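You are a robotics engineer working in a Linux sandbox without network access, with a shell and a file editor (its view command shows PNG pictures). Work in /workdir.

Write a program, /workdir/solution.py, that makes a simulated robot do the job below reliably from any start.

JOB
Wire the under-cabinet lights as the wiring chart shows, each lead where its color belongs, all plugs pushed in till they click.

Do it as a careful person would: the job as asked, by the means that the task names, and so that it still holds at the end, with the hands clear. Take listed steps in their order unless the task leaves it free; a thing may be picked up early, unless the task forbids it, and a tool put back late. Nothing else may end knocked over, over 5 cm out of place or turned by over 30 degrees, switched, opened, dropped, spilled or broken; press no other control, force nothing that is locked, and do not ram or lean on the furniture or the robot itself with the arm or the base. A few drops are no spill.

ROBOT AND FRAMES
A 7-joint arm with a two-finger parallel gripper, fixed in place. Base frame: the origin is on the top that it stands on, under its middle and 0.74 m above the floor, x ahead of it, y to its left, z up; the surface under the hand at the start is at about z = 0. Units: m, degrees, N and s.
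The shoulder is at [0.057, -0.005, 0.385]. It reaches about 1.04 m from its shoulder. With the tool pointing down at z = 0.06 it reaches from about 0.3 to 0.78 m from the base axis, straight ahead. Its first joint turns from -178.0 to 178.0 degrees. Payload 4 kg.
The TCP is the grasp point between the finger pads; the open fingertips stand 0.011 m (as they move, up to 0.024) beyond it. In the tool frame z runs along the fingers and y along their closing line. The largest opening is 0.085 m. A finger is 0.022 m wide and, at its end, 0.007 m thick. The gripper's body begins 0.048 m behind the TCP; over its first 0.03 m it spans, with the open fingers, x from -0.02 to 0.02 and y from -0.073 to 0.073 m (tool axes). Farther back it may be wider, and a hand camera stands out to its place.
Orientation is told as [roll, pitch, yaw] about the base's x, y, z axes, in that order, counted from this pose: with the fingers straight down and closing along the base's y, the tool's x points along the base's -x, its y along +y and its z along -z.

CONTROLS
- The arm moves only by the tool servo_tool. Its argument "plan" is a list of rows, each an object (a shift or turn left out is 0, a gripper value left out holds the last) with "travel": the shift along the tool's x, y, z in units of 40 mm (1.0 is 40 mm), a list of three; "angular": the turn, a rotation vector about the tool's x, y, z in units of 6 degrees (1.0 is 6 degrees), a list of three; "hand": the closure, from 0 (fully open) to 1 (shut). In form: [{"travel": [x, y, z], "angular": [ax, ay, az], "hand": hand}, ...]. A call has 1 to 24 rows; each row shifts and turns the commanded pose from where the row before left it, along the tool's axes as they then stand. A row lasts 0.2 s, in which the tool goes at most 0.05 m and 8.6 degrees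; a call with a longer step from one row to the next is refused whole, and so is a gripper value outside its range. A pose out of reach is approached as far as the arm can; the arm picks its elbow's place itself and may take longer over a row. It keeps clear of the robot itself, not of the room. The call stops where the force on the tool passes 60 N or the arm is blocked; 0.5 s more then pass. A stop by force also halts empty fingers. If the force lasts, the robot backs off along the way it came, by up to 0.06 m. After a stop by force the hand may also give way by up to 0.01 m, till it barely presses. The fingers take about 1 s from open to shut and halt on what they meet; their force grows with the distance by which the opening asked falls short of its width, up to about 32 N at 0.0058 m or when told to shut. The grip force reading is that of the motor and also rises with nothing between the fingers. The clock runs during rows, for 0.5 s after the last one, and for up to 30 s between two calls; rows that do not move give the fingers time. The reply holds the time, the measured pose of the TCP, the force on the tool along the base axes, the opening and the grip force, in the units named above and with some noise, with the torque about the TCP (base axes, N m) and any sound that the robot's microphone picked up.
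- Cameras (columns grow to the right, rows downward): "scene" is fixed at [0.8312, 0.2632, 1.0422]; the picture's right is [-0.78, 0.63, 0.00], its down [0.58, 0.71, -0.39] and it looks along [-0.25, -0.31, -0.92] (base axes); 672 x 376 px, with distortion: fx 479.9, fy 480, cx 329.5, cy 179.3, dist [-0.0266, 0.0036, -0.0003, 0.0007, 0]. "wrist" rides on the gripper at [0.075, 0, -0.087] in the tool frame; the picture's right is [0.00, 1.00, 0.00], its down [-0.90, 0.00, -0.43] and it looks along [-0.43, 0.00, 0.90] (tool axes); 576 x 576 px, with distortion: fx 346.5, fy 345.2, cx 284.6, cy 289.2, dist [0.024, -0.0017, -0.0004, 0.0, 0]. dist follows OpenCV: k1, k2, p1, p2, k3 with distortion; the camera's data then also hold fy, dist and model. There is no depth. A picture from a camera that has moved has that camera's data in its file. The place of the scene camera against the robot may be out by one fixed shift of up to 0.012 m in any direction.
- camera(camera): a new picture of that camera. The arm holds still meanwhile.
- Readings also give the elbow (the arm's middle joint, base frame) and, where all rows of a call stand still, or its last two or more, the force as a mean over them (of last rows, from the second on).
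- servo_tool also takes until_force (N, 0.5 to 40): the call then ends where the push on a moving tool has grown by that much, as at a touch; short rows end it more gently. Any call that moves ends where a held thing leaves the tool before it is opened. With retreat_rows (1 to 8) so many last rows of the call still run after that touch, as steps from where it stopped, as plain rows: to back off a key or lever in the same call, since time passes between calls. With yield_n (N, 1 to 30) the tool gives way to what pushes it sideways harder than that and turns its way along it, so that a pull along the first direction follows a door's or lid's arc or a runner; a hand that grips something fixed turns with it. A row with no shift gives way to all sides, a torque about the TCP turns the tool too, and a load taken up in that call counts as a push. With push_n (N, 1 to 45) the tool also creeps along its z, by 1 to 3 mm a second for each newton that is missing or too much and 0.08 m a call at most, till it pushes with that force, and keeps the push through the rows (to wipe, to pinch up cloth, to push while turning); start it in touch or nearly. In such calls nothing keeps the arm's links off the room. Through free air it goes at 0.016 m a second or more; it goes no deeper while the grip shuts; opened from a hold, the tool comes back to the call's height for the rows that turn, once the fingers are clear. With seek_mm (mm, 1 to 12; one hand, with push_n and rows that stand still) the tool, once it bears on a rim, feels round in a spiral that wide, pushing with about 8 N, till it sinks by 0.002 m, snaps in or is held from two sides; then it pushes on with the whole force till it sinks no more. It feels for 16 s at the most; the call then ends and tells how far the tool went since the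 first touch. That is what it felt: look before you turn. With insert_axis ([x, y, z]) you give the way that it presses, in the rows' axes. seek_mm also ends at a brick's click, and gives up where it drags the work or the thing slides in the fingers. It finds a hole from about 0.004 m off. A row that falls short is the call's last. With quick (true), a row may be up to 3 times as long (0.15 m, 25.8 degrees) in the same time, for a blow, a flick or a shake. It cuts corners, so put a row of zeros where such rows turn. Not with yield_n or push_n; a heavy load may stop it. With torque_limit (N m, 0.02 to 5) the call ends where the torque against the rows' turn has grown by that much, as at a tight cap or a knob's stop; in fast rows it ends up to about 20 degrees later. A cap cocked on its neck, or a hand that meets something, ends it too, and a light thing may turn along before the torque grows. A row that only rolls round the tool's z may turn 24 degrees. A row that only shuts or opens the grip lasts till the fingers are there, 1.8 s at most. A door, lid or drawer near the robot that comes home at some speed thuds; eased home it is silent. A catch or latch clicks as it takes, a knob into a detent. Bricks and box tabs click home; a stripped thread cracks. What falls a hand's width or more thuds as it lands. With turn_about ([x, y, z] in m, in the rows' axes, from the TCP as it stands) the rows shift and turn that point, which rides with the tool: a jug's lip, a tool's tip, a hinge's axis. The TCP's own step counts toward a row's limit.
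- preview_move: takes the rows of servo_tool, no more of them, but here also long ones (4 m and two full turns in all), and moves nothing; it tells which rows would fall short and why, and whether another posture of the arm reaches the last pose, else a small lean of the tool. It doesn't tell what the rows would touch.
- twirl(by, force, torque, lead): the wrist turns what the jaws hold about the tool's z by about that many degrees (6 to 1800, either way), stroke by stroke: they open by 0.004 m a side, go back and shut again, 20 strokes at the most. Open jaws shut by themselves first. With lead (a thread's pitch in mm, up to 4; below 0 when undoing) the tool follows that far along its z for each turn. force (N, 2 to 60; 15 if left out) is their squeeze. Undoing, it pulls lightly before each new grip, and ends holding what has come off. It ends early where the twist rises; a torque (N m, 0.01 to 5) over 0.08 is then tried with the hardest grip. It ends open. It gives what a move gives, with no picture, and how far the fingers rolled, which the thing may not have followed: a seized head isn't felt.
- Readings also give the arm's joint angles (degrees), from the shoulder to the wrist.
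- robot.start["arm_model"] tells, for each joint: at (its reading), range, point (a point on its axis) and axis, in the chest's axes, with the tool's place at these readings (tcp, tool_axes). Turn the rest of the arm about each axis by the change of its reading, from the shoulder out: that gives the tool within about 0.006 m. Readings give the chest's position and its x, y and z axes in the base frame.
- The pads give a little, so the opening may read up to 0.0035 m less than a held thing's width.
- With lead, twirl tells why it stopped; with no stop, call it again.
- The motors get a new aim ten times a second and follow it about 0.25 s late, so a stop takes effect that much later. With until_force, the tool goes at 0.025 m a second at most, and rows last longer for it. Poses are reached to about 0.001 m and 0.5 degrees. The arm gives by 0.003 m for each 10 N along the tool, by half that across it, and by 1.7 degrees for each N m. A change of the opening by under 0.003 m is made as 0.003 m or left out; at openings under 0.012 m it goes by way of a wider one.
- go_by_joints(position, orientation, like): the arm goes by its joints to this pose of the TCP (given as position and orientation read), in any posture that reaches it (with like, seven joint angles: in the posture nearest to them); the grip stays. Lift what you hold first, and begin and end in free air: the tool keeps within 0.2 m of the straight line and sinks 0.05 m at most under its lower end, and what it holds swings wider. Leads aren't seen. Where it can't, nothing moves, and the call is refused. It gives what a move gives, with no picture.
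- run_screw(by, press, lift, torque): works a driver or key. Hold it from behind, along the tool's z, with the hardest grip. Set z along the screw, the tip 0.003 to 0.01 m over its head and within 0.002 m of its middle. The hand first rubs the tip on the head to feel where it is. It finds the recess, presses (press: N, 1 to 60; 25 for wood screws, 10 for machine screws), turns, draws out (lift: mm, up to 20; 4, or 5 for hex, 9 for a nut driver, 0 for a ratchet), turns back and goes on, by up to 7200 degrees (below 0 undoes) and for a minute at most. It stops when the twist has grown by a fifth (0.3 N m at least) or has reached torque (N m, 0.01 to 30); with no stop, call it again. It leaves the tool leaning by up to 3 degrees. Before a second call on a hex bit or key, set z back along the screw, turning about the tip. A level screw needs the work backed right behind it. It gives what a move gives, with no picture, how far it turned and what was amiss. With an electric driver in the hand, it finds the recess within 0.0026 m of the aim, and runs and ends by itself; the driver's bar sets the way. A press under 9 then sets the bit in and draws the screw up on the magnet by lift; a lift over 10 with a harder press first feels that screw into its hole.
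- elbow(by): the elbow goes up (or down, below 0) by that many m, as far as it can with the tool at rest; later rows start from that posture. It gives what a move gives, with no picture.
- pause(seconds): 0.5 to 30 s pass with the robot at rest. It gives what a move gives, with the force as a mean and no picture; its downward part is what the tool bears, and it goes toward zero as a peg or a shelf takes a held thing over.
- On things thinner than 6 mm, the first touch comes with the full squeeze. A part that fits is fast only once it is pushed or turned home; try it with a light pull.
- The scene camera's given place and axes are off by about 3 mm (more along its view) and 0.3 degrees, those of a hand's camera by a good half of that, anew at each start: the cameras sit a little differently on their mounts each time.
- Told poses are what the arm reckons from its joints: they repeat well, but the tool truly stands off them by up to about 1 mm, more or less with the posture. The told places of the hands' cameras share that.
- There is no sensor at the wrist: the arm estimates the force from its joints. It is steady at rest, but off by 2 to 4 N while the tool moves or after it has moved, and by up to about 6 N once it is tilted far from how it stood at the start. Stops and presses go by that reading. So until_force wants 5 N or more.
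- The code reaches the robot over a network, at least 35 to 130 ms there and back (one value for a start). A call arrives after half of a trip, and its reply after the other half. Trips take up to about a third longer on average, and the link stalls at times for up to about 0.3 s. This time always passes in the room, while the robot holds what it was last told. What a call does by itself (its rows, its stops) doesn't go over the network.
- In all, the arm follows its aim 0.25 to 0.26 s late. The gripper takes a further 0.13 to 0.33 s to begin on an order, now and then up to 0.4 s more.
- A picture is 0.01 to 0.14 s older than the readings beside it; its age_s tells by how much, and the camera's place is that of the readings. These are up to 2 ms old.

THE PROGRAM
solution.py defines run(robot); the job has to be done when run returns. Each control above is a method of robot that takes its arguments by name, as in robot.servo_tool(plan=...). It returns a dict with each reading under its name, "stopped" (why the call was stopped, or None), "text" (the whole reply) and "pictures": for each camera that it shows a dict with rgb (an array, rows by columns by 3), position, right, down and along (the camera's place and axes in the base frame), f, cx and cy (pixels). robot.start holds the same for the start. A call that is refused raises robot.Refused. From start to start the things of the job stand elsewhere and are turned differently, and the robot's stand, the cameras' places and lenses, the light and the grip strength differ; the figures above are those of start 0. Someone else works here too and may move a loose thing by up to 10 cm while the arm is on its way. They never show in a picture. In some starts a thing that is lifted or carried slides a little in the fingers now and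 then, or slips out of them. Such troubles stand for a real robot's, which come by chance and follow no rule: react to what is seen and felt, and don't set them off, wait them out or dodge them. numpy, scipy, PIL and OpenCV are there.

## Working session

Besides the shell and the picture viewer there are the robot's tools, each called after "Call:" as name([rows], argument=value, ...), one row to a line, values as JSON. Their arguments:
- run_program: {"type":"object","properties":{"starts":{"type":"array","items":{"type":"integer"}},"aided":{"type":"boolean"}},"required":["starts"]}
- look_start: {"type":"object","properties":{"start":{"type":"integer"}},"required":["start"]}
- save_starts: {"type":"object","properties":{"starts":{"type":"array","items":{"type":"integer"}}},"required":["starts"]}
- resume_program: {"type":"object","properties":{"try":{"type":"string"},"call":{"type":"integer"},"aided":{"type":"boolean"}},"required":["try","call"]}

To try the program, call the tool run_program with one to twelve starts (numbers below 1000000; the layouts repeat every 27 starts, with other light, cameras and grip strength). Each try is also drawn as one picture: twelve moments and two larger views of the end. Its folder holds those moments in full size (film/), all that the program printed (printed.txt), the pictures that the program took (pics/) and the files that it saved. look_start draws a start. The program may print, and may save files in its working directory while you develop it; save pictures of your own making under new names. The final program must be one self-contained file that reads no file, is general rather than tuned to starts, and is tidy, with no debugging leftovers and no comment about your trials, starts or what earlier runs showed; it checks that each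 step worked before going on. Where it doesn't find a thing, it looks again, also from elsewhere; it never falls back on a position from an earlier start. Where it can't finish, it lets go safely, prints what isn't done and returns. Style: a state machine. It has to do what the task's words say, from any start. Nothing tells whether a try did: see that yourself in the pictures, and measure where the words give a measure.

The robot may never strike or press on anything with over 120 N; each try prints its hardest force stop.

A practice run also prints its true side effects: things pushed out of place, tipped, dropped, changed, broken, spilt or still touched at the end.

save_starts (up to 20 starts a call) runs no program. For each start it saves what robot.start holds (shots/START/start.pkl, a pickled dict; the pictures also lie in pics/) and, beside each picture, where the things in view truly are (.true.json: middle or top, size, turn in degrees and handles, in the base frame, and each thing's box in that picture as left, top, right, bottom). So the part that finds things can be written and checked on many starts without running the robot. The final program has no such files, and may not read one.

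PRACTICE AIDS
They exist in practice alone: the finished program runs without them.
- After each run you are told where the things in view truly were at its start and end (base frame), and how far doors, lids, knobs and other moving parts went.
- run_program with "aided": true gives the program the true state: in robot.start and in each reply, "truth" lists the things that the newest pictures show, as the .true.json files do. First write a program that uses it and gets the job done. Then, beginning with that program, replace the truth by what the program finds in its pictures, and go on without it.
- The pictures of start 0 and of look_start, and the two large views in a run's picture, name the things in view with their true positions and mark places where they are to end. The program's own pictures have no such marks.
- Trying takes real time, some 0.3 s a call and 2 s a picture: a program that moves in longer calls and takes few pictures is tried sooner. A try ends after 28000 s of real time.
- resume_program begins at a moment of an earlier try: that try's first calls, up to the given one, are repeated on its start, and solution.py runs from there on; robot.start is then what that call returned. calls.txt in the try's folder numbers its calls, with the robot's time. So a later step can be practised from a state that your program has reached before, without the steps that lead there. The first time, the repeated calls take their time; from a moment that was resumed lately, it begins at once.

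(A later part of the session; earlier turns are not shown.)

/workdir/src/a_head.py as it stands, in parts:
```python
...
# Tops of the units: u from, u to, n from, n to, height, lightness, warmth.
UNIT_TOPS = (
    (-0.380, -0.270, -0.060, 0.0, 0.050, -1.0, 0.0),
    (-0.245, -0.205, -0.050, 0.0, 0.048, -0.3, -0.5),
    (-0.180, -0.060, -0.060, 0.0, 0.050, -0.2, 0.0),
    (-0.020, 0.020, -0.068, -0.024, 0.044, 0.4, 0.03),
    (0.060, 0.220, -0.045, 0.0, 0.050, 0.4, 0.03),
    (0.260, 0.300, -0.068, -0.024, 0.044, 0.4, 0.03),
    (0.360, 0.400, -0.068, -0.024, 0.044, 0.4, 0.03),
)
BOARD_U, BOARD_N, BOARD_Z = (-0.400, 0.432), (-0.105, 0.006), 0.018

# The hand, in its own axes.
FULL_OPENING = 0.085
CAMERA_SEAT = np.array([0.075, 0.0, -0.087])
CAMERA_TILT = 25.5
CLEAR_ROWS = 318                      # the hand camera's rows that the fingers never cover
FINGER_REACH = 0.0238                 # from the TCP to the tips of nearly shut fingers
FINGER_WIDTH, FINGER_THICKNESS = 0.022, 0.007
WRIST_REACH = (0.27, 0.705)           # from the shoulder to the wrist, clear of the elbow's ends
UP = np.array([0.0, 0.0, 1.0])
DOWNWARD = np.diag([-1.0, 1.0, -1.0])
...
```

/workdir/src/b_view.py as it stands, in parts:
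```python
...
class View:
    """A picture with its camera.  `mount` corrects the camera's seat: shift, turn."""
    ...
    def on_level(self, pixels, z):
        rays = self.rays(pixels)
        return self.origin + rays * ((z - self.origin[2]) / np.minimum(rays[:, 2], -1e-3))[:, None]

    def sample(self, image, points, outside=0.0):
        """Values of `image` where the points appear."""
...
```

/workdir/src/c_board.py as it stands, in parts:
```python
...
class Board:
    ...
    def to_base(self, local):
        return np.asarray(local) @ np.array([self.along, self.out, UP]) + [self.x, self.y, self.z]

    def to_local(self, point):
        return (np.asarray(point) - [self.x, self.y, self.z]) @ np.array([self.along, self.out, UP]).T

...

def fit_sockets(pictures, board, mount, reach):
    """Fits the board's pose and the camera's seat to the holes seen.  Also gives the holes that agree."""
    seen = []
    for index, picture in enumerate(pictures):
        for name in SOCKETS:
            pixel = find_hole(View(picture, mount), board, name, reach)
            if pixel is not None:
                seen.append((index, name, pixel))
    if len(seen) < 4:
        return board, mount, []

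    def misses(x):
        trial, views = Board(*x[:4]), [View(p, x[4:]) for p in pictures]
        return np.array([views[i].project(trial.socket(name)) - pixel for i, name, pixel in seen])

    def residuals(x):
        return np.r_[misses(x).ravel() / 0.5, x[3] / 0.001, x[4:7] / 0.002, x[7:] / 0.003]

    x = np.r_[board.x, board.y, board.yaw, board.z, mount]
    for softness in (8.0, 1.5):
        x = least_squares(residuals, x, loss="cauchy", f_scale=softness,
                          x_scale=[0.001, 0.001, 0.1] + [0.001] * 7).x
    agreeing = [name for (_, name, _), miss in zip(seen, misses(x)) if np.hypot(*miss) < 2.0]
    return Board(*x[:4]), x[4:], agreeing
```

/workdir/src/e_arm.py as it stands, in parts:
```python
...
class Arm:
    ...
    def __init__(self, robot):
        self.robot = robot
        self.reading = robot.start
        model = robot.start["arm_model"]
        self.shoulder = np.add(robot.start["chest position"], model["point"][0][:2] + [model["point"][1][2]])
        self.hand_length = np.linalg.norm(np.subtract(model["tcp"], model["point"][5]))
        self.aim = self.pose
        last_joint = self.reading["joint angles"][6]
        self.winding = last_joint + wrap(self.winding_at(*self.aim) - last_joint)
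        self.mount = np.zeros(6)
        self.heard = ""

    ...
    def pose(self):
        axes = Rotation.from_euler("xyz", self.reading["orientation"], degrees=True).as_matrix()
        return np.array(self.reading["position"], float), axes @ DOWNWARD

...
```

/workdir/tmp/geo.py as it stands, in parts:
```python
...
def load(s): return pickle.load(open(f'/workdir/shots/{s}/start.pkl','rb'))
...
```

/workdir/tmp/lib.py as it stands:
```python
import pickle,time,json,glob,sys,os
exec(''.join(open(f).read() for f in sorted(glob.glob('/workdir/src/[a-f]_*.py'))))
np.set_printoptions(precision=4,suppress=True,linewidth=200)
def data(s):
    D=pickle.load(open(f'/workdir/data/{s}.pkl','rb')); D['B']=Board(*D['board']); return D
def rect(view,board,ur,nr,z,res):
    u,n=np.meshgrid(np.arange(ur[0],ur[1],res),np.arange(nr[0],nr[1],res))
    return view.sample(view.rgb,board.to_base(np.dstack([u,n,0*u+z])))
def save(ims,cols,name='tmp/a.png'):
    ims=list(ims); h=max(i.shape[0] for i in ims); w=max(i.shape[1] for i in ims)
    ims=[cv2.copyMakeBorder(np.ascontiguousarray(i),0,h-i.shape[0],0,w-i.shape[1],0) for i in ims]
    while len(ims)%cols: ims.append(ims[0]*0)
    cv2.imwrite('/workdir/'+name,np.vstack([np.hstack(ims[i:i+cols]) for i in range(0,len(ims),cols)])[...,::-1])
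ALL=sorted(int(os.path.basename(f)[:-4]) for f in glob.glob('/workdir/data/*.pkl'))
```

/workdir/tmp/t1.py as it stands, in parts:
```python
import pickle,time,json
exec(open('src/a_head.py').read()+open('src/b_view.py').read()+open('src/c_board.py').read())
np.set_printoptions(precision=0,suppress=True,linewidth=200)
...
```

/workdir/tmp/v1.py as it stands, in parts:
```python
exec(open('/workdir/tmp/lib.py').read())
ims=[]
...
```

View /workdir/tmp/a.png

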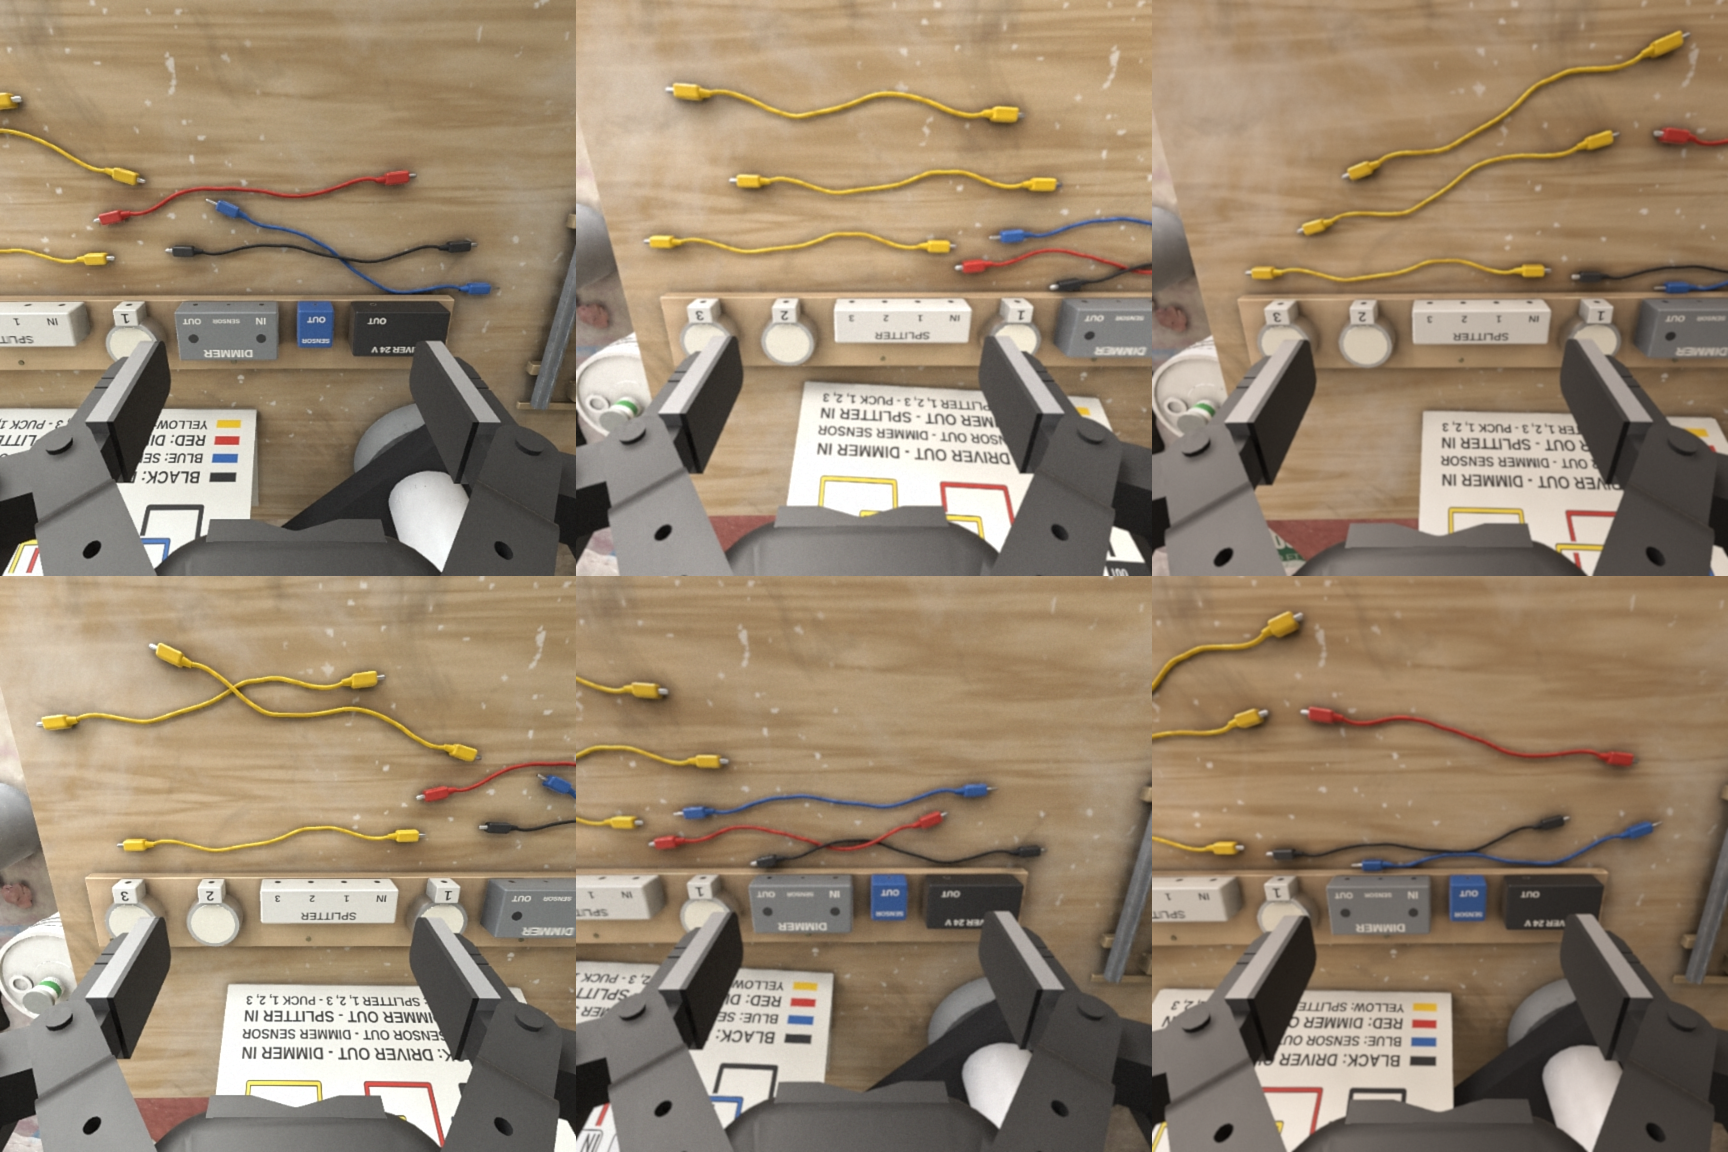

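```bash
cd /workdir; cat > tmp/v2.py <<'EOF'
exec(open('/workdir/tmp/lib.py').read())
S=pickle.load(open('shots/0/start.pkl','rb'))
v=View(S['pictures']['wrist'])
P=np.array(S['position']); A=Rotation.from_euler('xyz',S['orientation'],degrees=True).as_matrix()@DOWNWARD
ims=[]
for x in (0.011,0.0135,0.0195):
    y,z=np.meshgrid(np.arange(-0.09,0.0,0.0002),np.arange(0.02,-0.08,-0.0002))
    im=v.sample(v.rgb,P+np.dstack([0*y+x,y,z])@A.T).copy()
    im=np.clip(im.astype(float)*1.5,0,255).astype(np.uint8)
    for k in range(0,500,50):
        cv2.line(im,(k,0),(k,500),(0,255,0),1); cv2.line(im,(0,k),(450,k),(0,255,0),1)
        cv2.putText(im,str(-90+k//5),(k+2,12),0,0.4,(255,0,0)); cv2.putText(im,str(20-k//5),(2,k-2),0,0.4,(255,0,0))
    ims.append(im)
save(ims,3)
EOF
python tmp/v2.py; ls runs/006_start0 runs/006_start0/film
```

```text
runs/006_start0:
calls.txt
closed.pkl
film
film.png
front.pkl
front2.pkl
hover.pkl
hover2.pkl
in2.pkl
in5.pkl
in9.pkl
lift.pkl
pics
pre.pkl
printed.txt
sc.pkl
solution.py

runs/006_start0/film:
00_0s.png
01_6s.png
02_6s.png
03_12s.png
04_12s.png
05_18s.png
06_18s.png
07_23s.png
08_29s.png
09_33s.png
10_33s.png
11_33s.png
```

View /workdir/tmp/a.png

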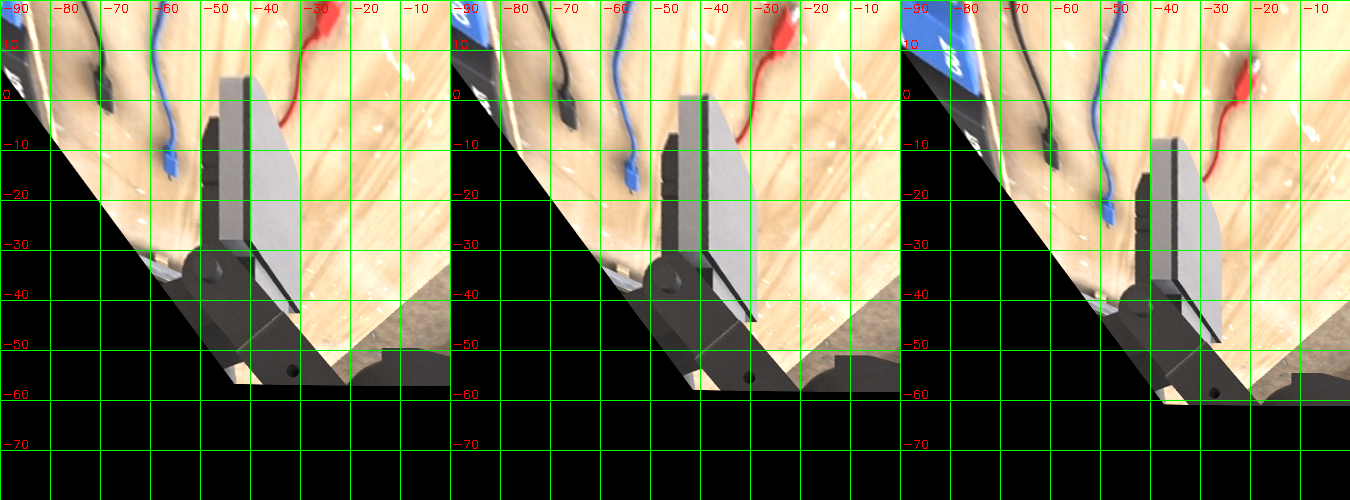

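```bash
cd /workdir; cat > tmp/v3.py <<'EOF'
exec(open('/workdir/tmp/lib.py').read())
ims=[]
for s in [2,5,7,10,12,14,16,18,21,24,25,26]:
    D=data(s)
    vs=[View(p,D['mount']) for p in D['survey']]
    vs.sort(key=lambda v:D['B'].to_local(v.origin)[0])
    im=rect(vs[0],D['B'],(-0.53,0.12),(-0.03,0.25),0.005,0.001)
    w=np.median(im[50:].reshape(-1,3),0)
    f=im[40:].astype(float)+1
    out=[w]
    for m in [(f[...,2]/f[...,1]<0.4),(f[...,1]/f[...,0]<0.45),(f[...,2]/f[...,0]>1.8),(f.sum(2)<0.33*w.sum())]:
        m=ndimage.binary_erosion(m,iterations=2)
        out.append(np.round(np.median(f[m],0)/w,2))
    print(s,*out)
    ims.append(im)
save(ims,2)
EOF
python tmp/v3.py
```

```text
2 [149. 126.  96.] [1.34 1.28 0.49] [1.01 0.41 0.47] [0.33 0.6  1.26] [0.01 0.01 0.01]
5 [161. 136. 104.] [1.27 1.21 0.47] [1.   0.42 0.48] [0.35 0.64 1.33] [0.01 0.01 0.01]
7 [172. 145. 114.] [1.35 1.28 0.49] [1.01 0.41 0.47] [0.34 0.6  1.26] [0.01 0.01 0.01]
10 [164. 139. 106.] [1.26 1.19 0.43] [1.01 0.4  0.45] [0.35 0.62 1.27] [0.01 0.01 0.01]
12 [164. 141. 108.] [1.3  1.23 0.49] [1.01 0.42 0.47] [0.35 0.62 1.28] [0.01 0.01 0.01]
14 [152. 124.  92.] [1.32 1.24 0.47] [1.01 0.4  0.45] [0.32 0.6  1.3 ] [0.01 0.01 0.01]
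16 [148. 125.  97.] [1.26 1.2  0.46] [1.02 0.42 0.47] [0.34 0.61 1.27] [0.01 0.01 0.01]
18 [157. 135. 106.] [1.32 1.25 0.5 ] [1.01 0.41 0.46] [0.34 0.61 1.31] [0.01 0.01 0.01]
21 [167. 140. 108.] [1.24 1.17 0.45] [1.03 0.41 0.47] [0.34 0.61 1.29] [0.01 0.01 0.01]
24 [172. 148. 116.] [1.34 1.28 0.49] [1.02 0.41 0.47] [0.34 0.62 1.29] [0.01 0.01 0.01]
25 [158. 137. 108.] [1.29 1.22 0.47] [0.99 0.39 0.44] [0.35 0.61 1.29] [0.01 0.01 0.01]
26 [148. 118.  88.] [1.29 1.23 0.44] [1.03 0.41 0.45] [0.34 0.62 1.32] [0.01 0.01 0.01]
```

View /workdir/tmp/a.png

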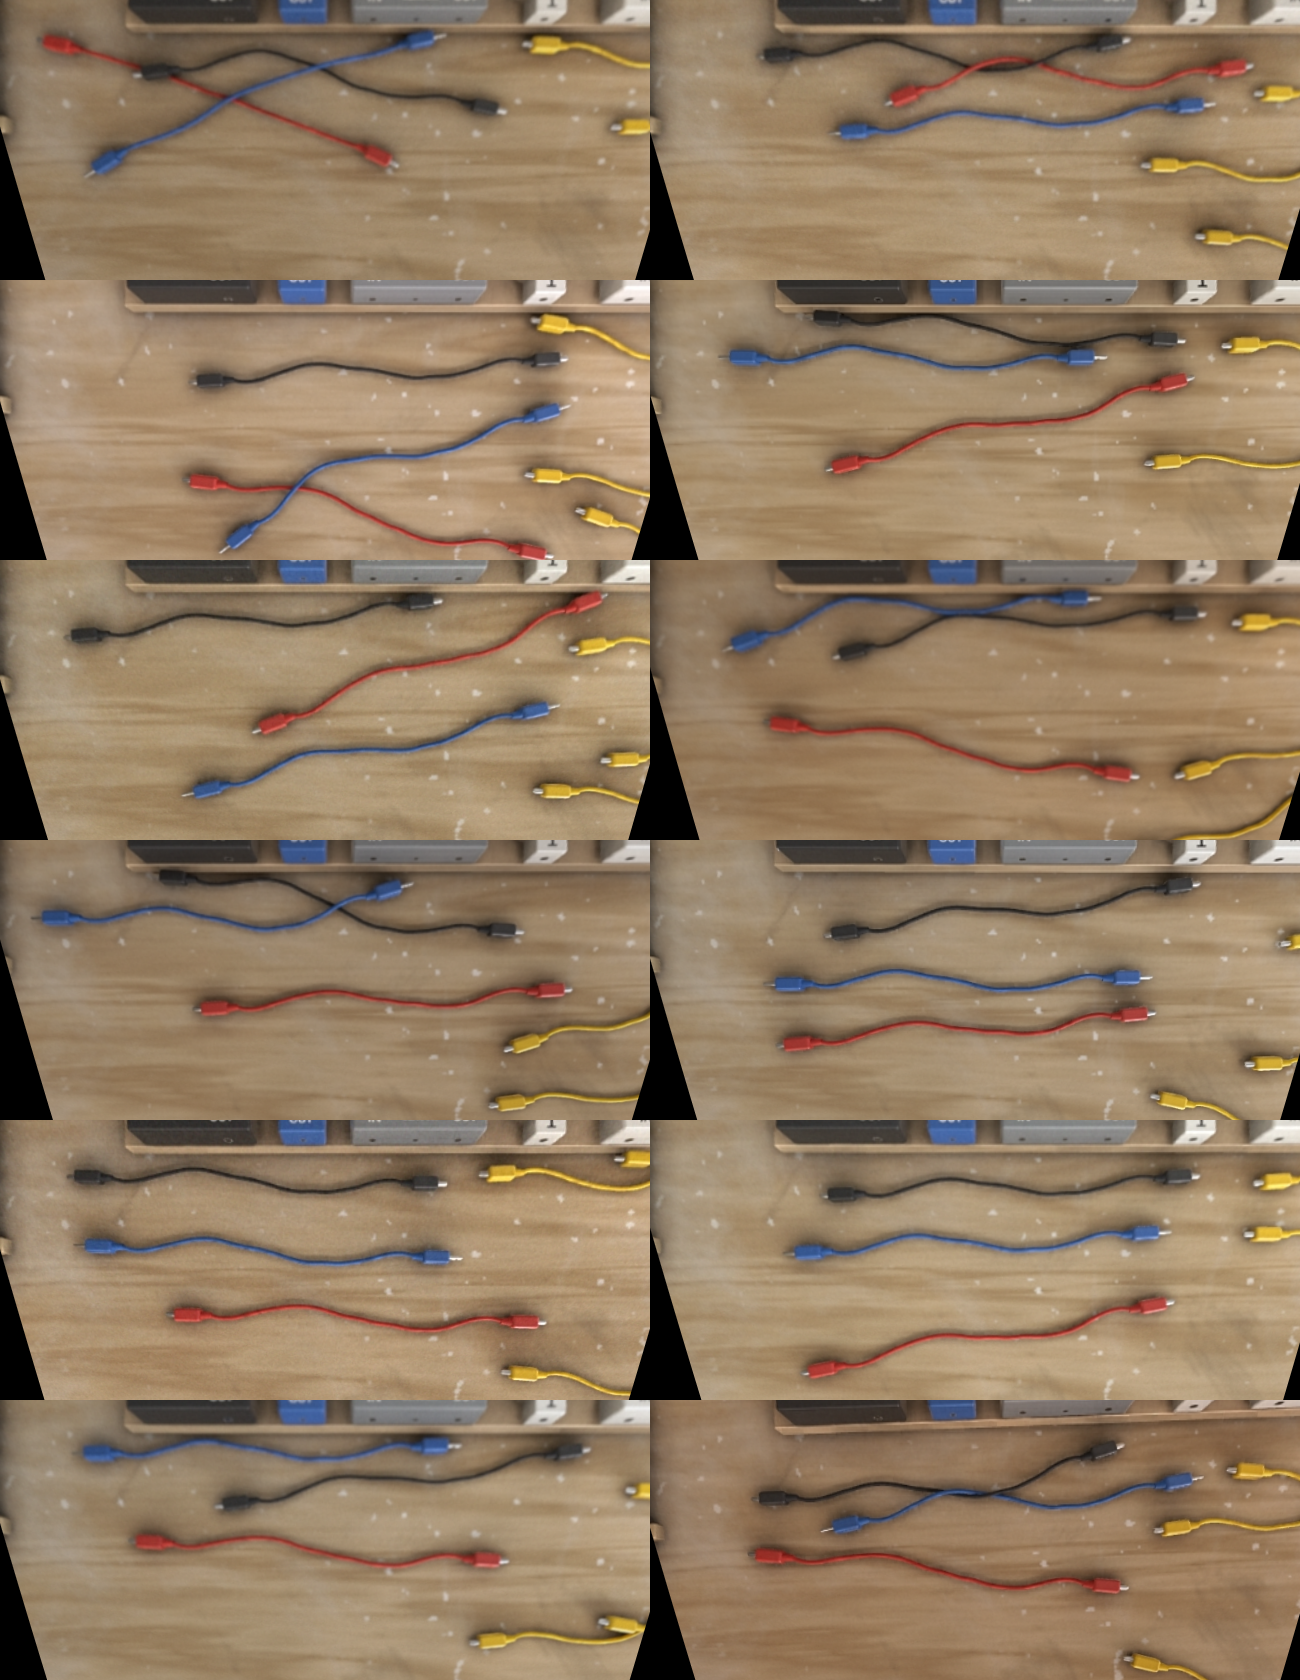

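```bash
cd /workdir; python - <<'EOF'
import re
s=open('src/a_head.py').read()
old=s[s.index('UNIT_TOPS = ('):s.index('# The hand, in its own axes.')]
new='''UNIT_TOPS = (
    (-0.380, -0.270, -0.060, 0.0, 0.057, -1.0, 0.0),
    (-0.245, -0.205, -0.048, 0.0, 0.051, -0.3, -0.5),
    (-0.180, -0.060, -0.065, 0.0, 0.054, -0.2, 0.0),
    (-0.020, 0.020, -0.070, -0.028, 0.046, 0.4, 0.03),
    (0.060, 0.220, -0.045, 0.0, 0.054, 0.4, 0.03),
    (0.260, 0.300, -0.070, -0.028, 0.046, 0.4, 0.03),
    (0.360, 0.400, -0.070, -0.028, 0.046, 0.4, 0.03),
)
BOARD_U, BOARD_N, BOARD_Z = (-0.400, 0.440), (-0.100, 0.005), 0.018
WORK_U, WORK_N = (-0.62, 0.56), (-0.03, 0.44)       # where leads are looked for

# The leads.  Their colours are multiples of the table's own colour.
TINTS = {"yellow": (1.30, 1.23, 0.47), "red": (1.01, 0.41, 0.46), "blue": (0.34, 0.61, 1.29)}
BODY_LENGTH, BODY_WIDTH = 0.026, 0.013
BOOT_LENGTH = 0.010
PIN_LENGTHS = {"black": 0.010, "blue": 0.014, "red": 0.010, "yellow": 0.010}
CABLE_LENGTH, CABLE_WIDTH = 0.305, 0.0042

'''
open('src/a_head.py','w').write(s.replace(old,new))
EOF
cat > src/d_leads.py <<'EOF'
# ---------------------------------------------------------------- the leads

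class Look(View):
    """A hand camera picture, with how much of each pixel each lead colour covers."""

    def __init__(self, picture, mount, board):
        super().__init__(picture, mount)
        rgb = cv2.GaussianBlur(self.rgb.astype(np.float32), (0, 0), 0.7) + 1.0
        rows, columns = np.mgrid[4:CLEAR_ROWS:8, 4:rgb.shape[1]:8].reshape(2, -1)
        u, n, _ = board.to_local(self.on_level(np.c_[columns, rows], board.z)).T
        table = (n > 0.015) & (u > WORK_U[0] + 0.1) & (u < WORK_U[1] - 0.1)
        shown = rgb[rows, columns]
        tint = rgb / np.median(shown[table] if table.sum() > 50 else shown, 0)
        light = tint.mean(2)
        chroma = tint / light[..., None] - 1.0
        self.cover = {}
        for colour, due in TINTS.items():
            due = np.array(due, np.float32) / np.mean(due) - 1.0
            share = chroma @ due / (due @ due)
            astray = np.linalg.norm(chroma - share[..., None] * due, axis=2) / np.linalg.norm(due)
            floor = 0.3 if colour == "blue" else 0.1
            self.cover[colour] = np.clip((share - 0.7 * astray - floor) / (0.8 - floor), 0, 1).astype(np.float32)
        coloured = np.clip(2 * sum(self.cover.values()), 0, 1)
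        warmth = (rgb[..., 0] - rgb[..., 2]) / (rgb / tint)[0, 0] @ np.ones(1) if False else None
        self.cover["black"] = (np.clip((0.72 - light) / 0.27, 0, 1) * (1 - coloured)).astype(np.float32)
        self.light = light
        self.chroma = chroma
EOF
sed -i '/warmth = (rgb/d' src/d_leads.py
cat > tmp/v4.py <<'EOF'
exec(open('/workdir/tmp/lib.py').read())
ims=[]
for s in [5,12,14,25]:
    D=data(s)
    vs=[Look(p,D['mount'],D['B']) for p in D['survey']]
    vs.sort(key=lambda v:D['B'].to_local(v.origin)[0])
    v=vs[0]
    u,n=np.meshgrid(np.arange(-0.53,0.12,0.001),np.arange(-0.03,0.2,0.001))
    P=D['B'].to_base(np.dstack([u,n,0*u+0.006]))
    im=sum(v.sample(v.cover[c],P)[...,None]*np.array(k) for c,k in dict(yellow=(255,255,0),red=(255,0,0),blue=(0,80,255),black=(255,255,255)).items())
    ims+= [v.sample(v.rgb,P),np.clip(im,0,255).astype(np.uint8)]
save(ims,2)
EOF
python tmp/v4.py
```

```text
(no output)
```

View /workdir/tmp/a.png

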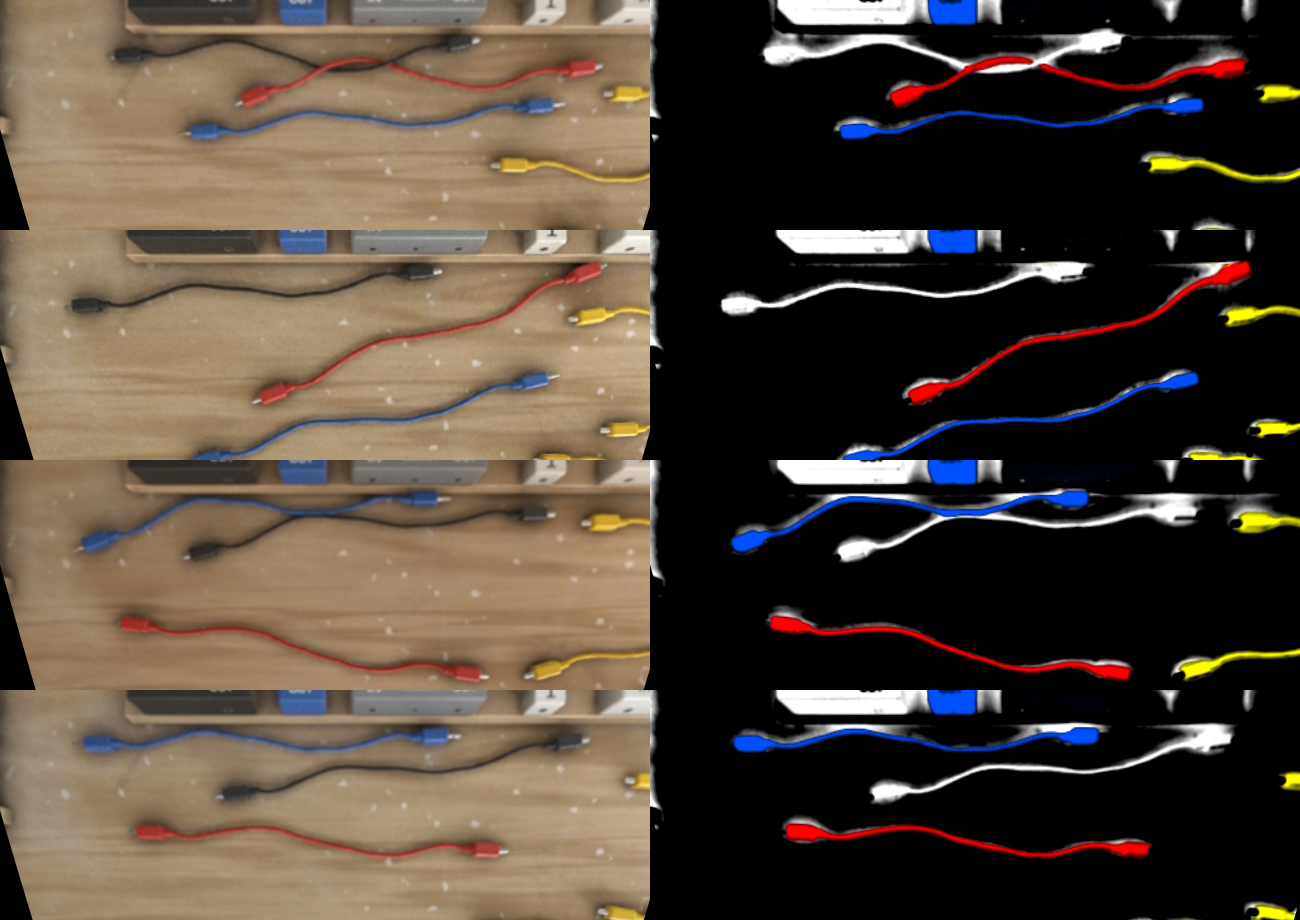

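```bash
cd /workdir; cat > tmp/v4.py <<'EOF'
exec(open('/workdir/tmp/lib.py').read())
ims=[]
for s,uu in [(5,-0.07),(12,-0.11),(14,0.0),(25,0.03),(21,-0.1)]:
    D=data(s)
    vs=[Look(p,D['mount'],D['B']) for p in D['survey']]
    vs.sort(key=lambda v:D['B'].to_local(v.origin)[0])
    v=vs[0]
    u,n=np.meshgrid(np.arange(uu-0.06,uu+0.04,0.0003),np.arange(-0.01,0.06,0.0003))
    P=D['B'].to_base(np.dstack([u,n,0*u+0.006]))
    cool=(v.chroma[...,2]-v.chroma[...,0]).astype(np.float32)
    g=lambda a:np.repeat(np.clip(v.sample(a.astype(np.float32),P)*255,0,255).astype(np.uint8)[...,None],3,2)
    blk=np.clip((0.85-v.light)/0.3,0,1)*np.clip((cool-0.05)/0.2,0,1)*(1-np.clip(2*v.cover['blue'],0,1))
    ims+= [v.sample(v.rgb,P),g(1-v.light),g(cool*1.5+0.3),g(blk)]
save(ims,4)
EOF
python tmp/v4.py
```

```text
(no output)
```

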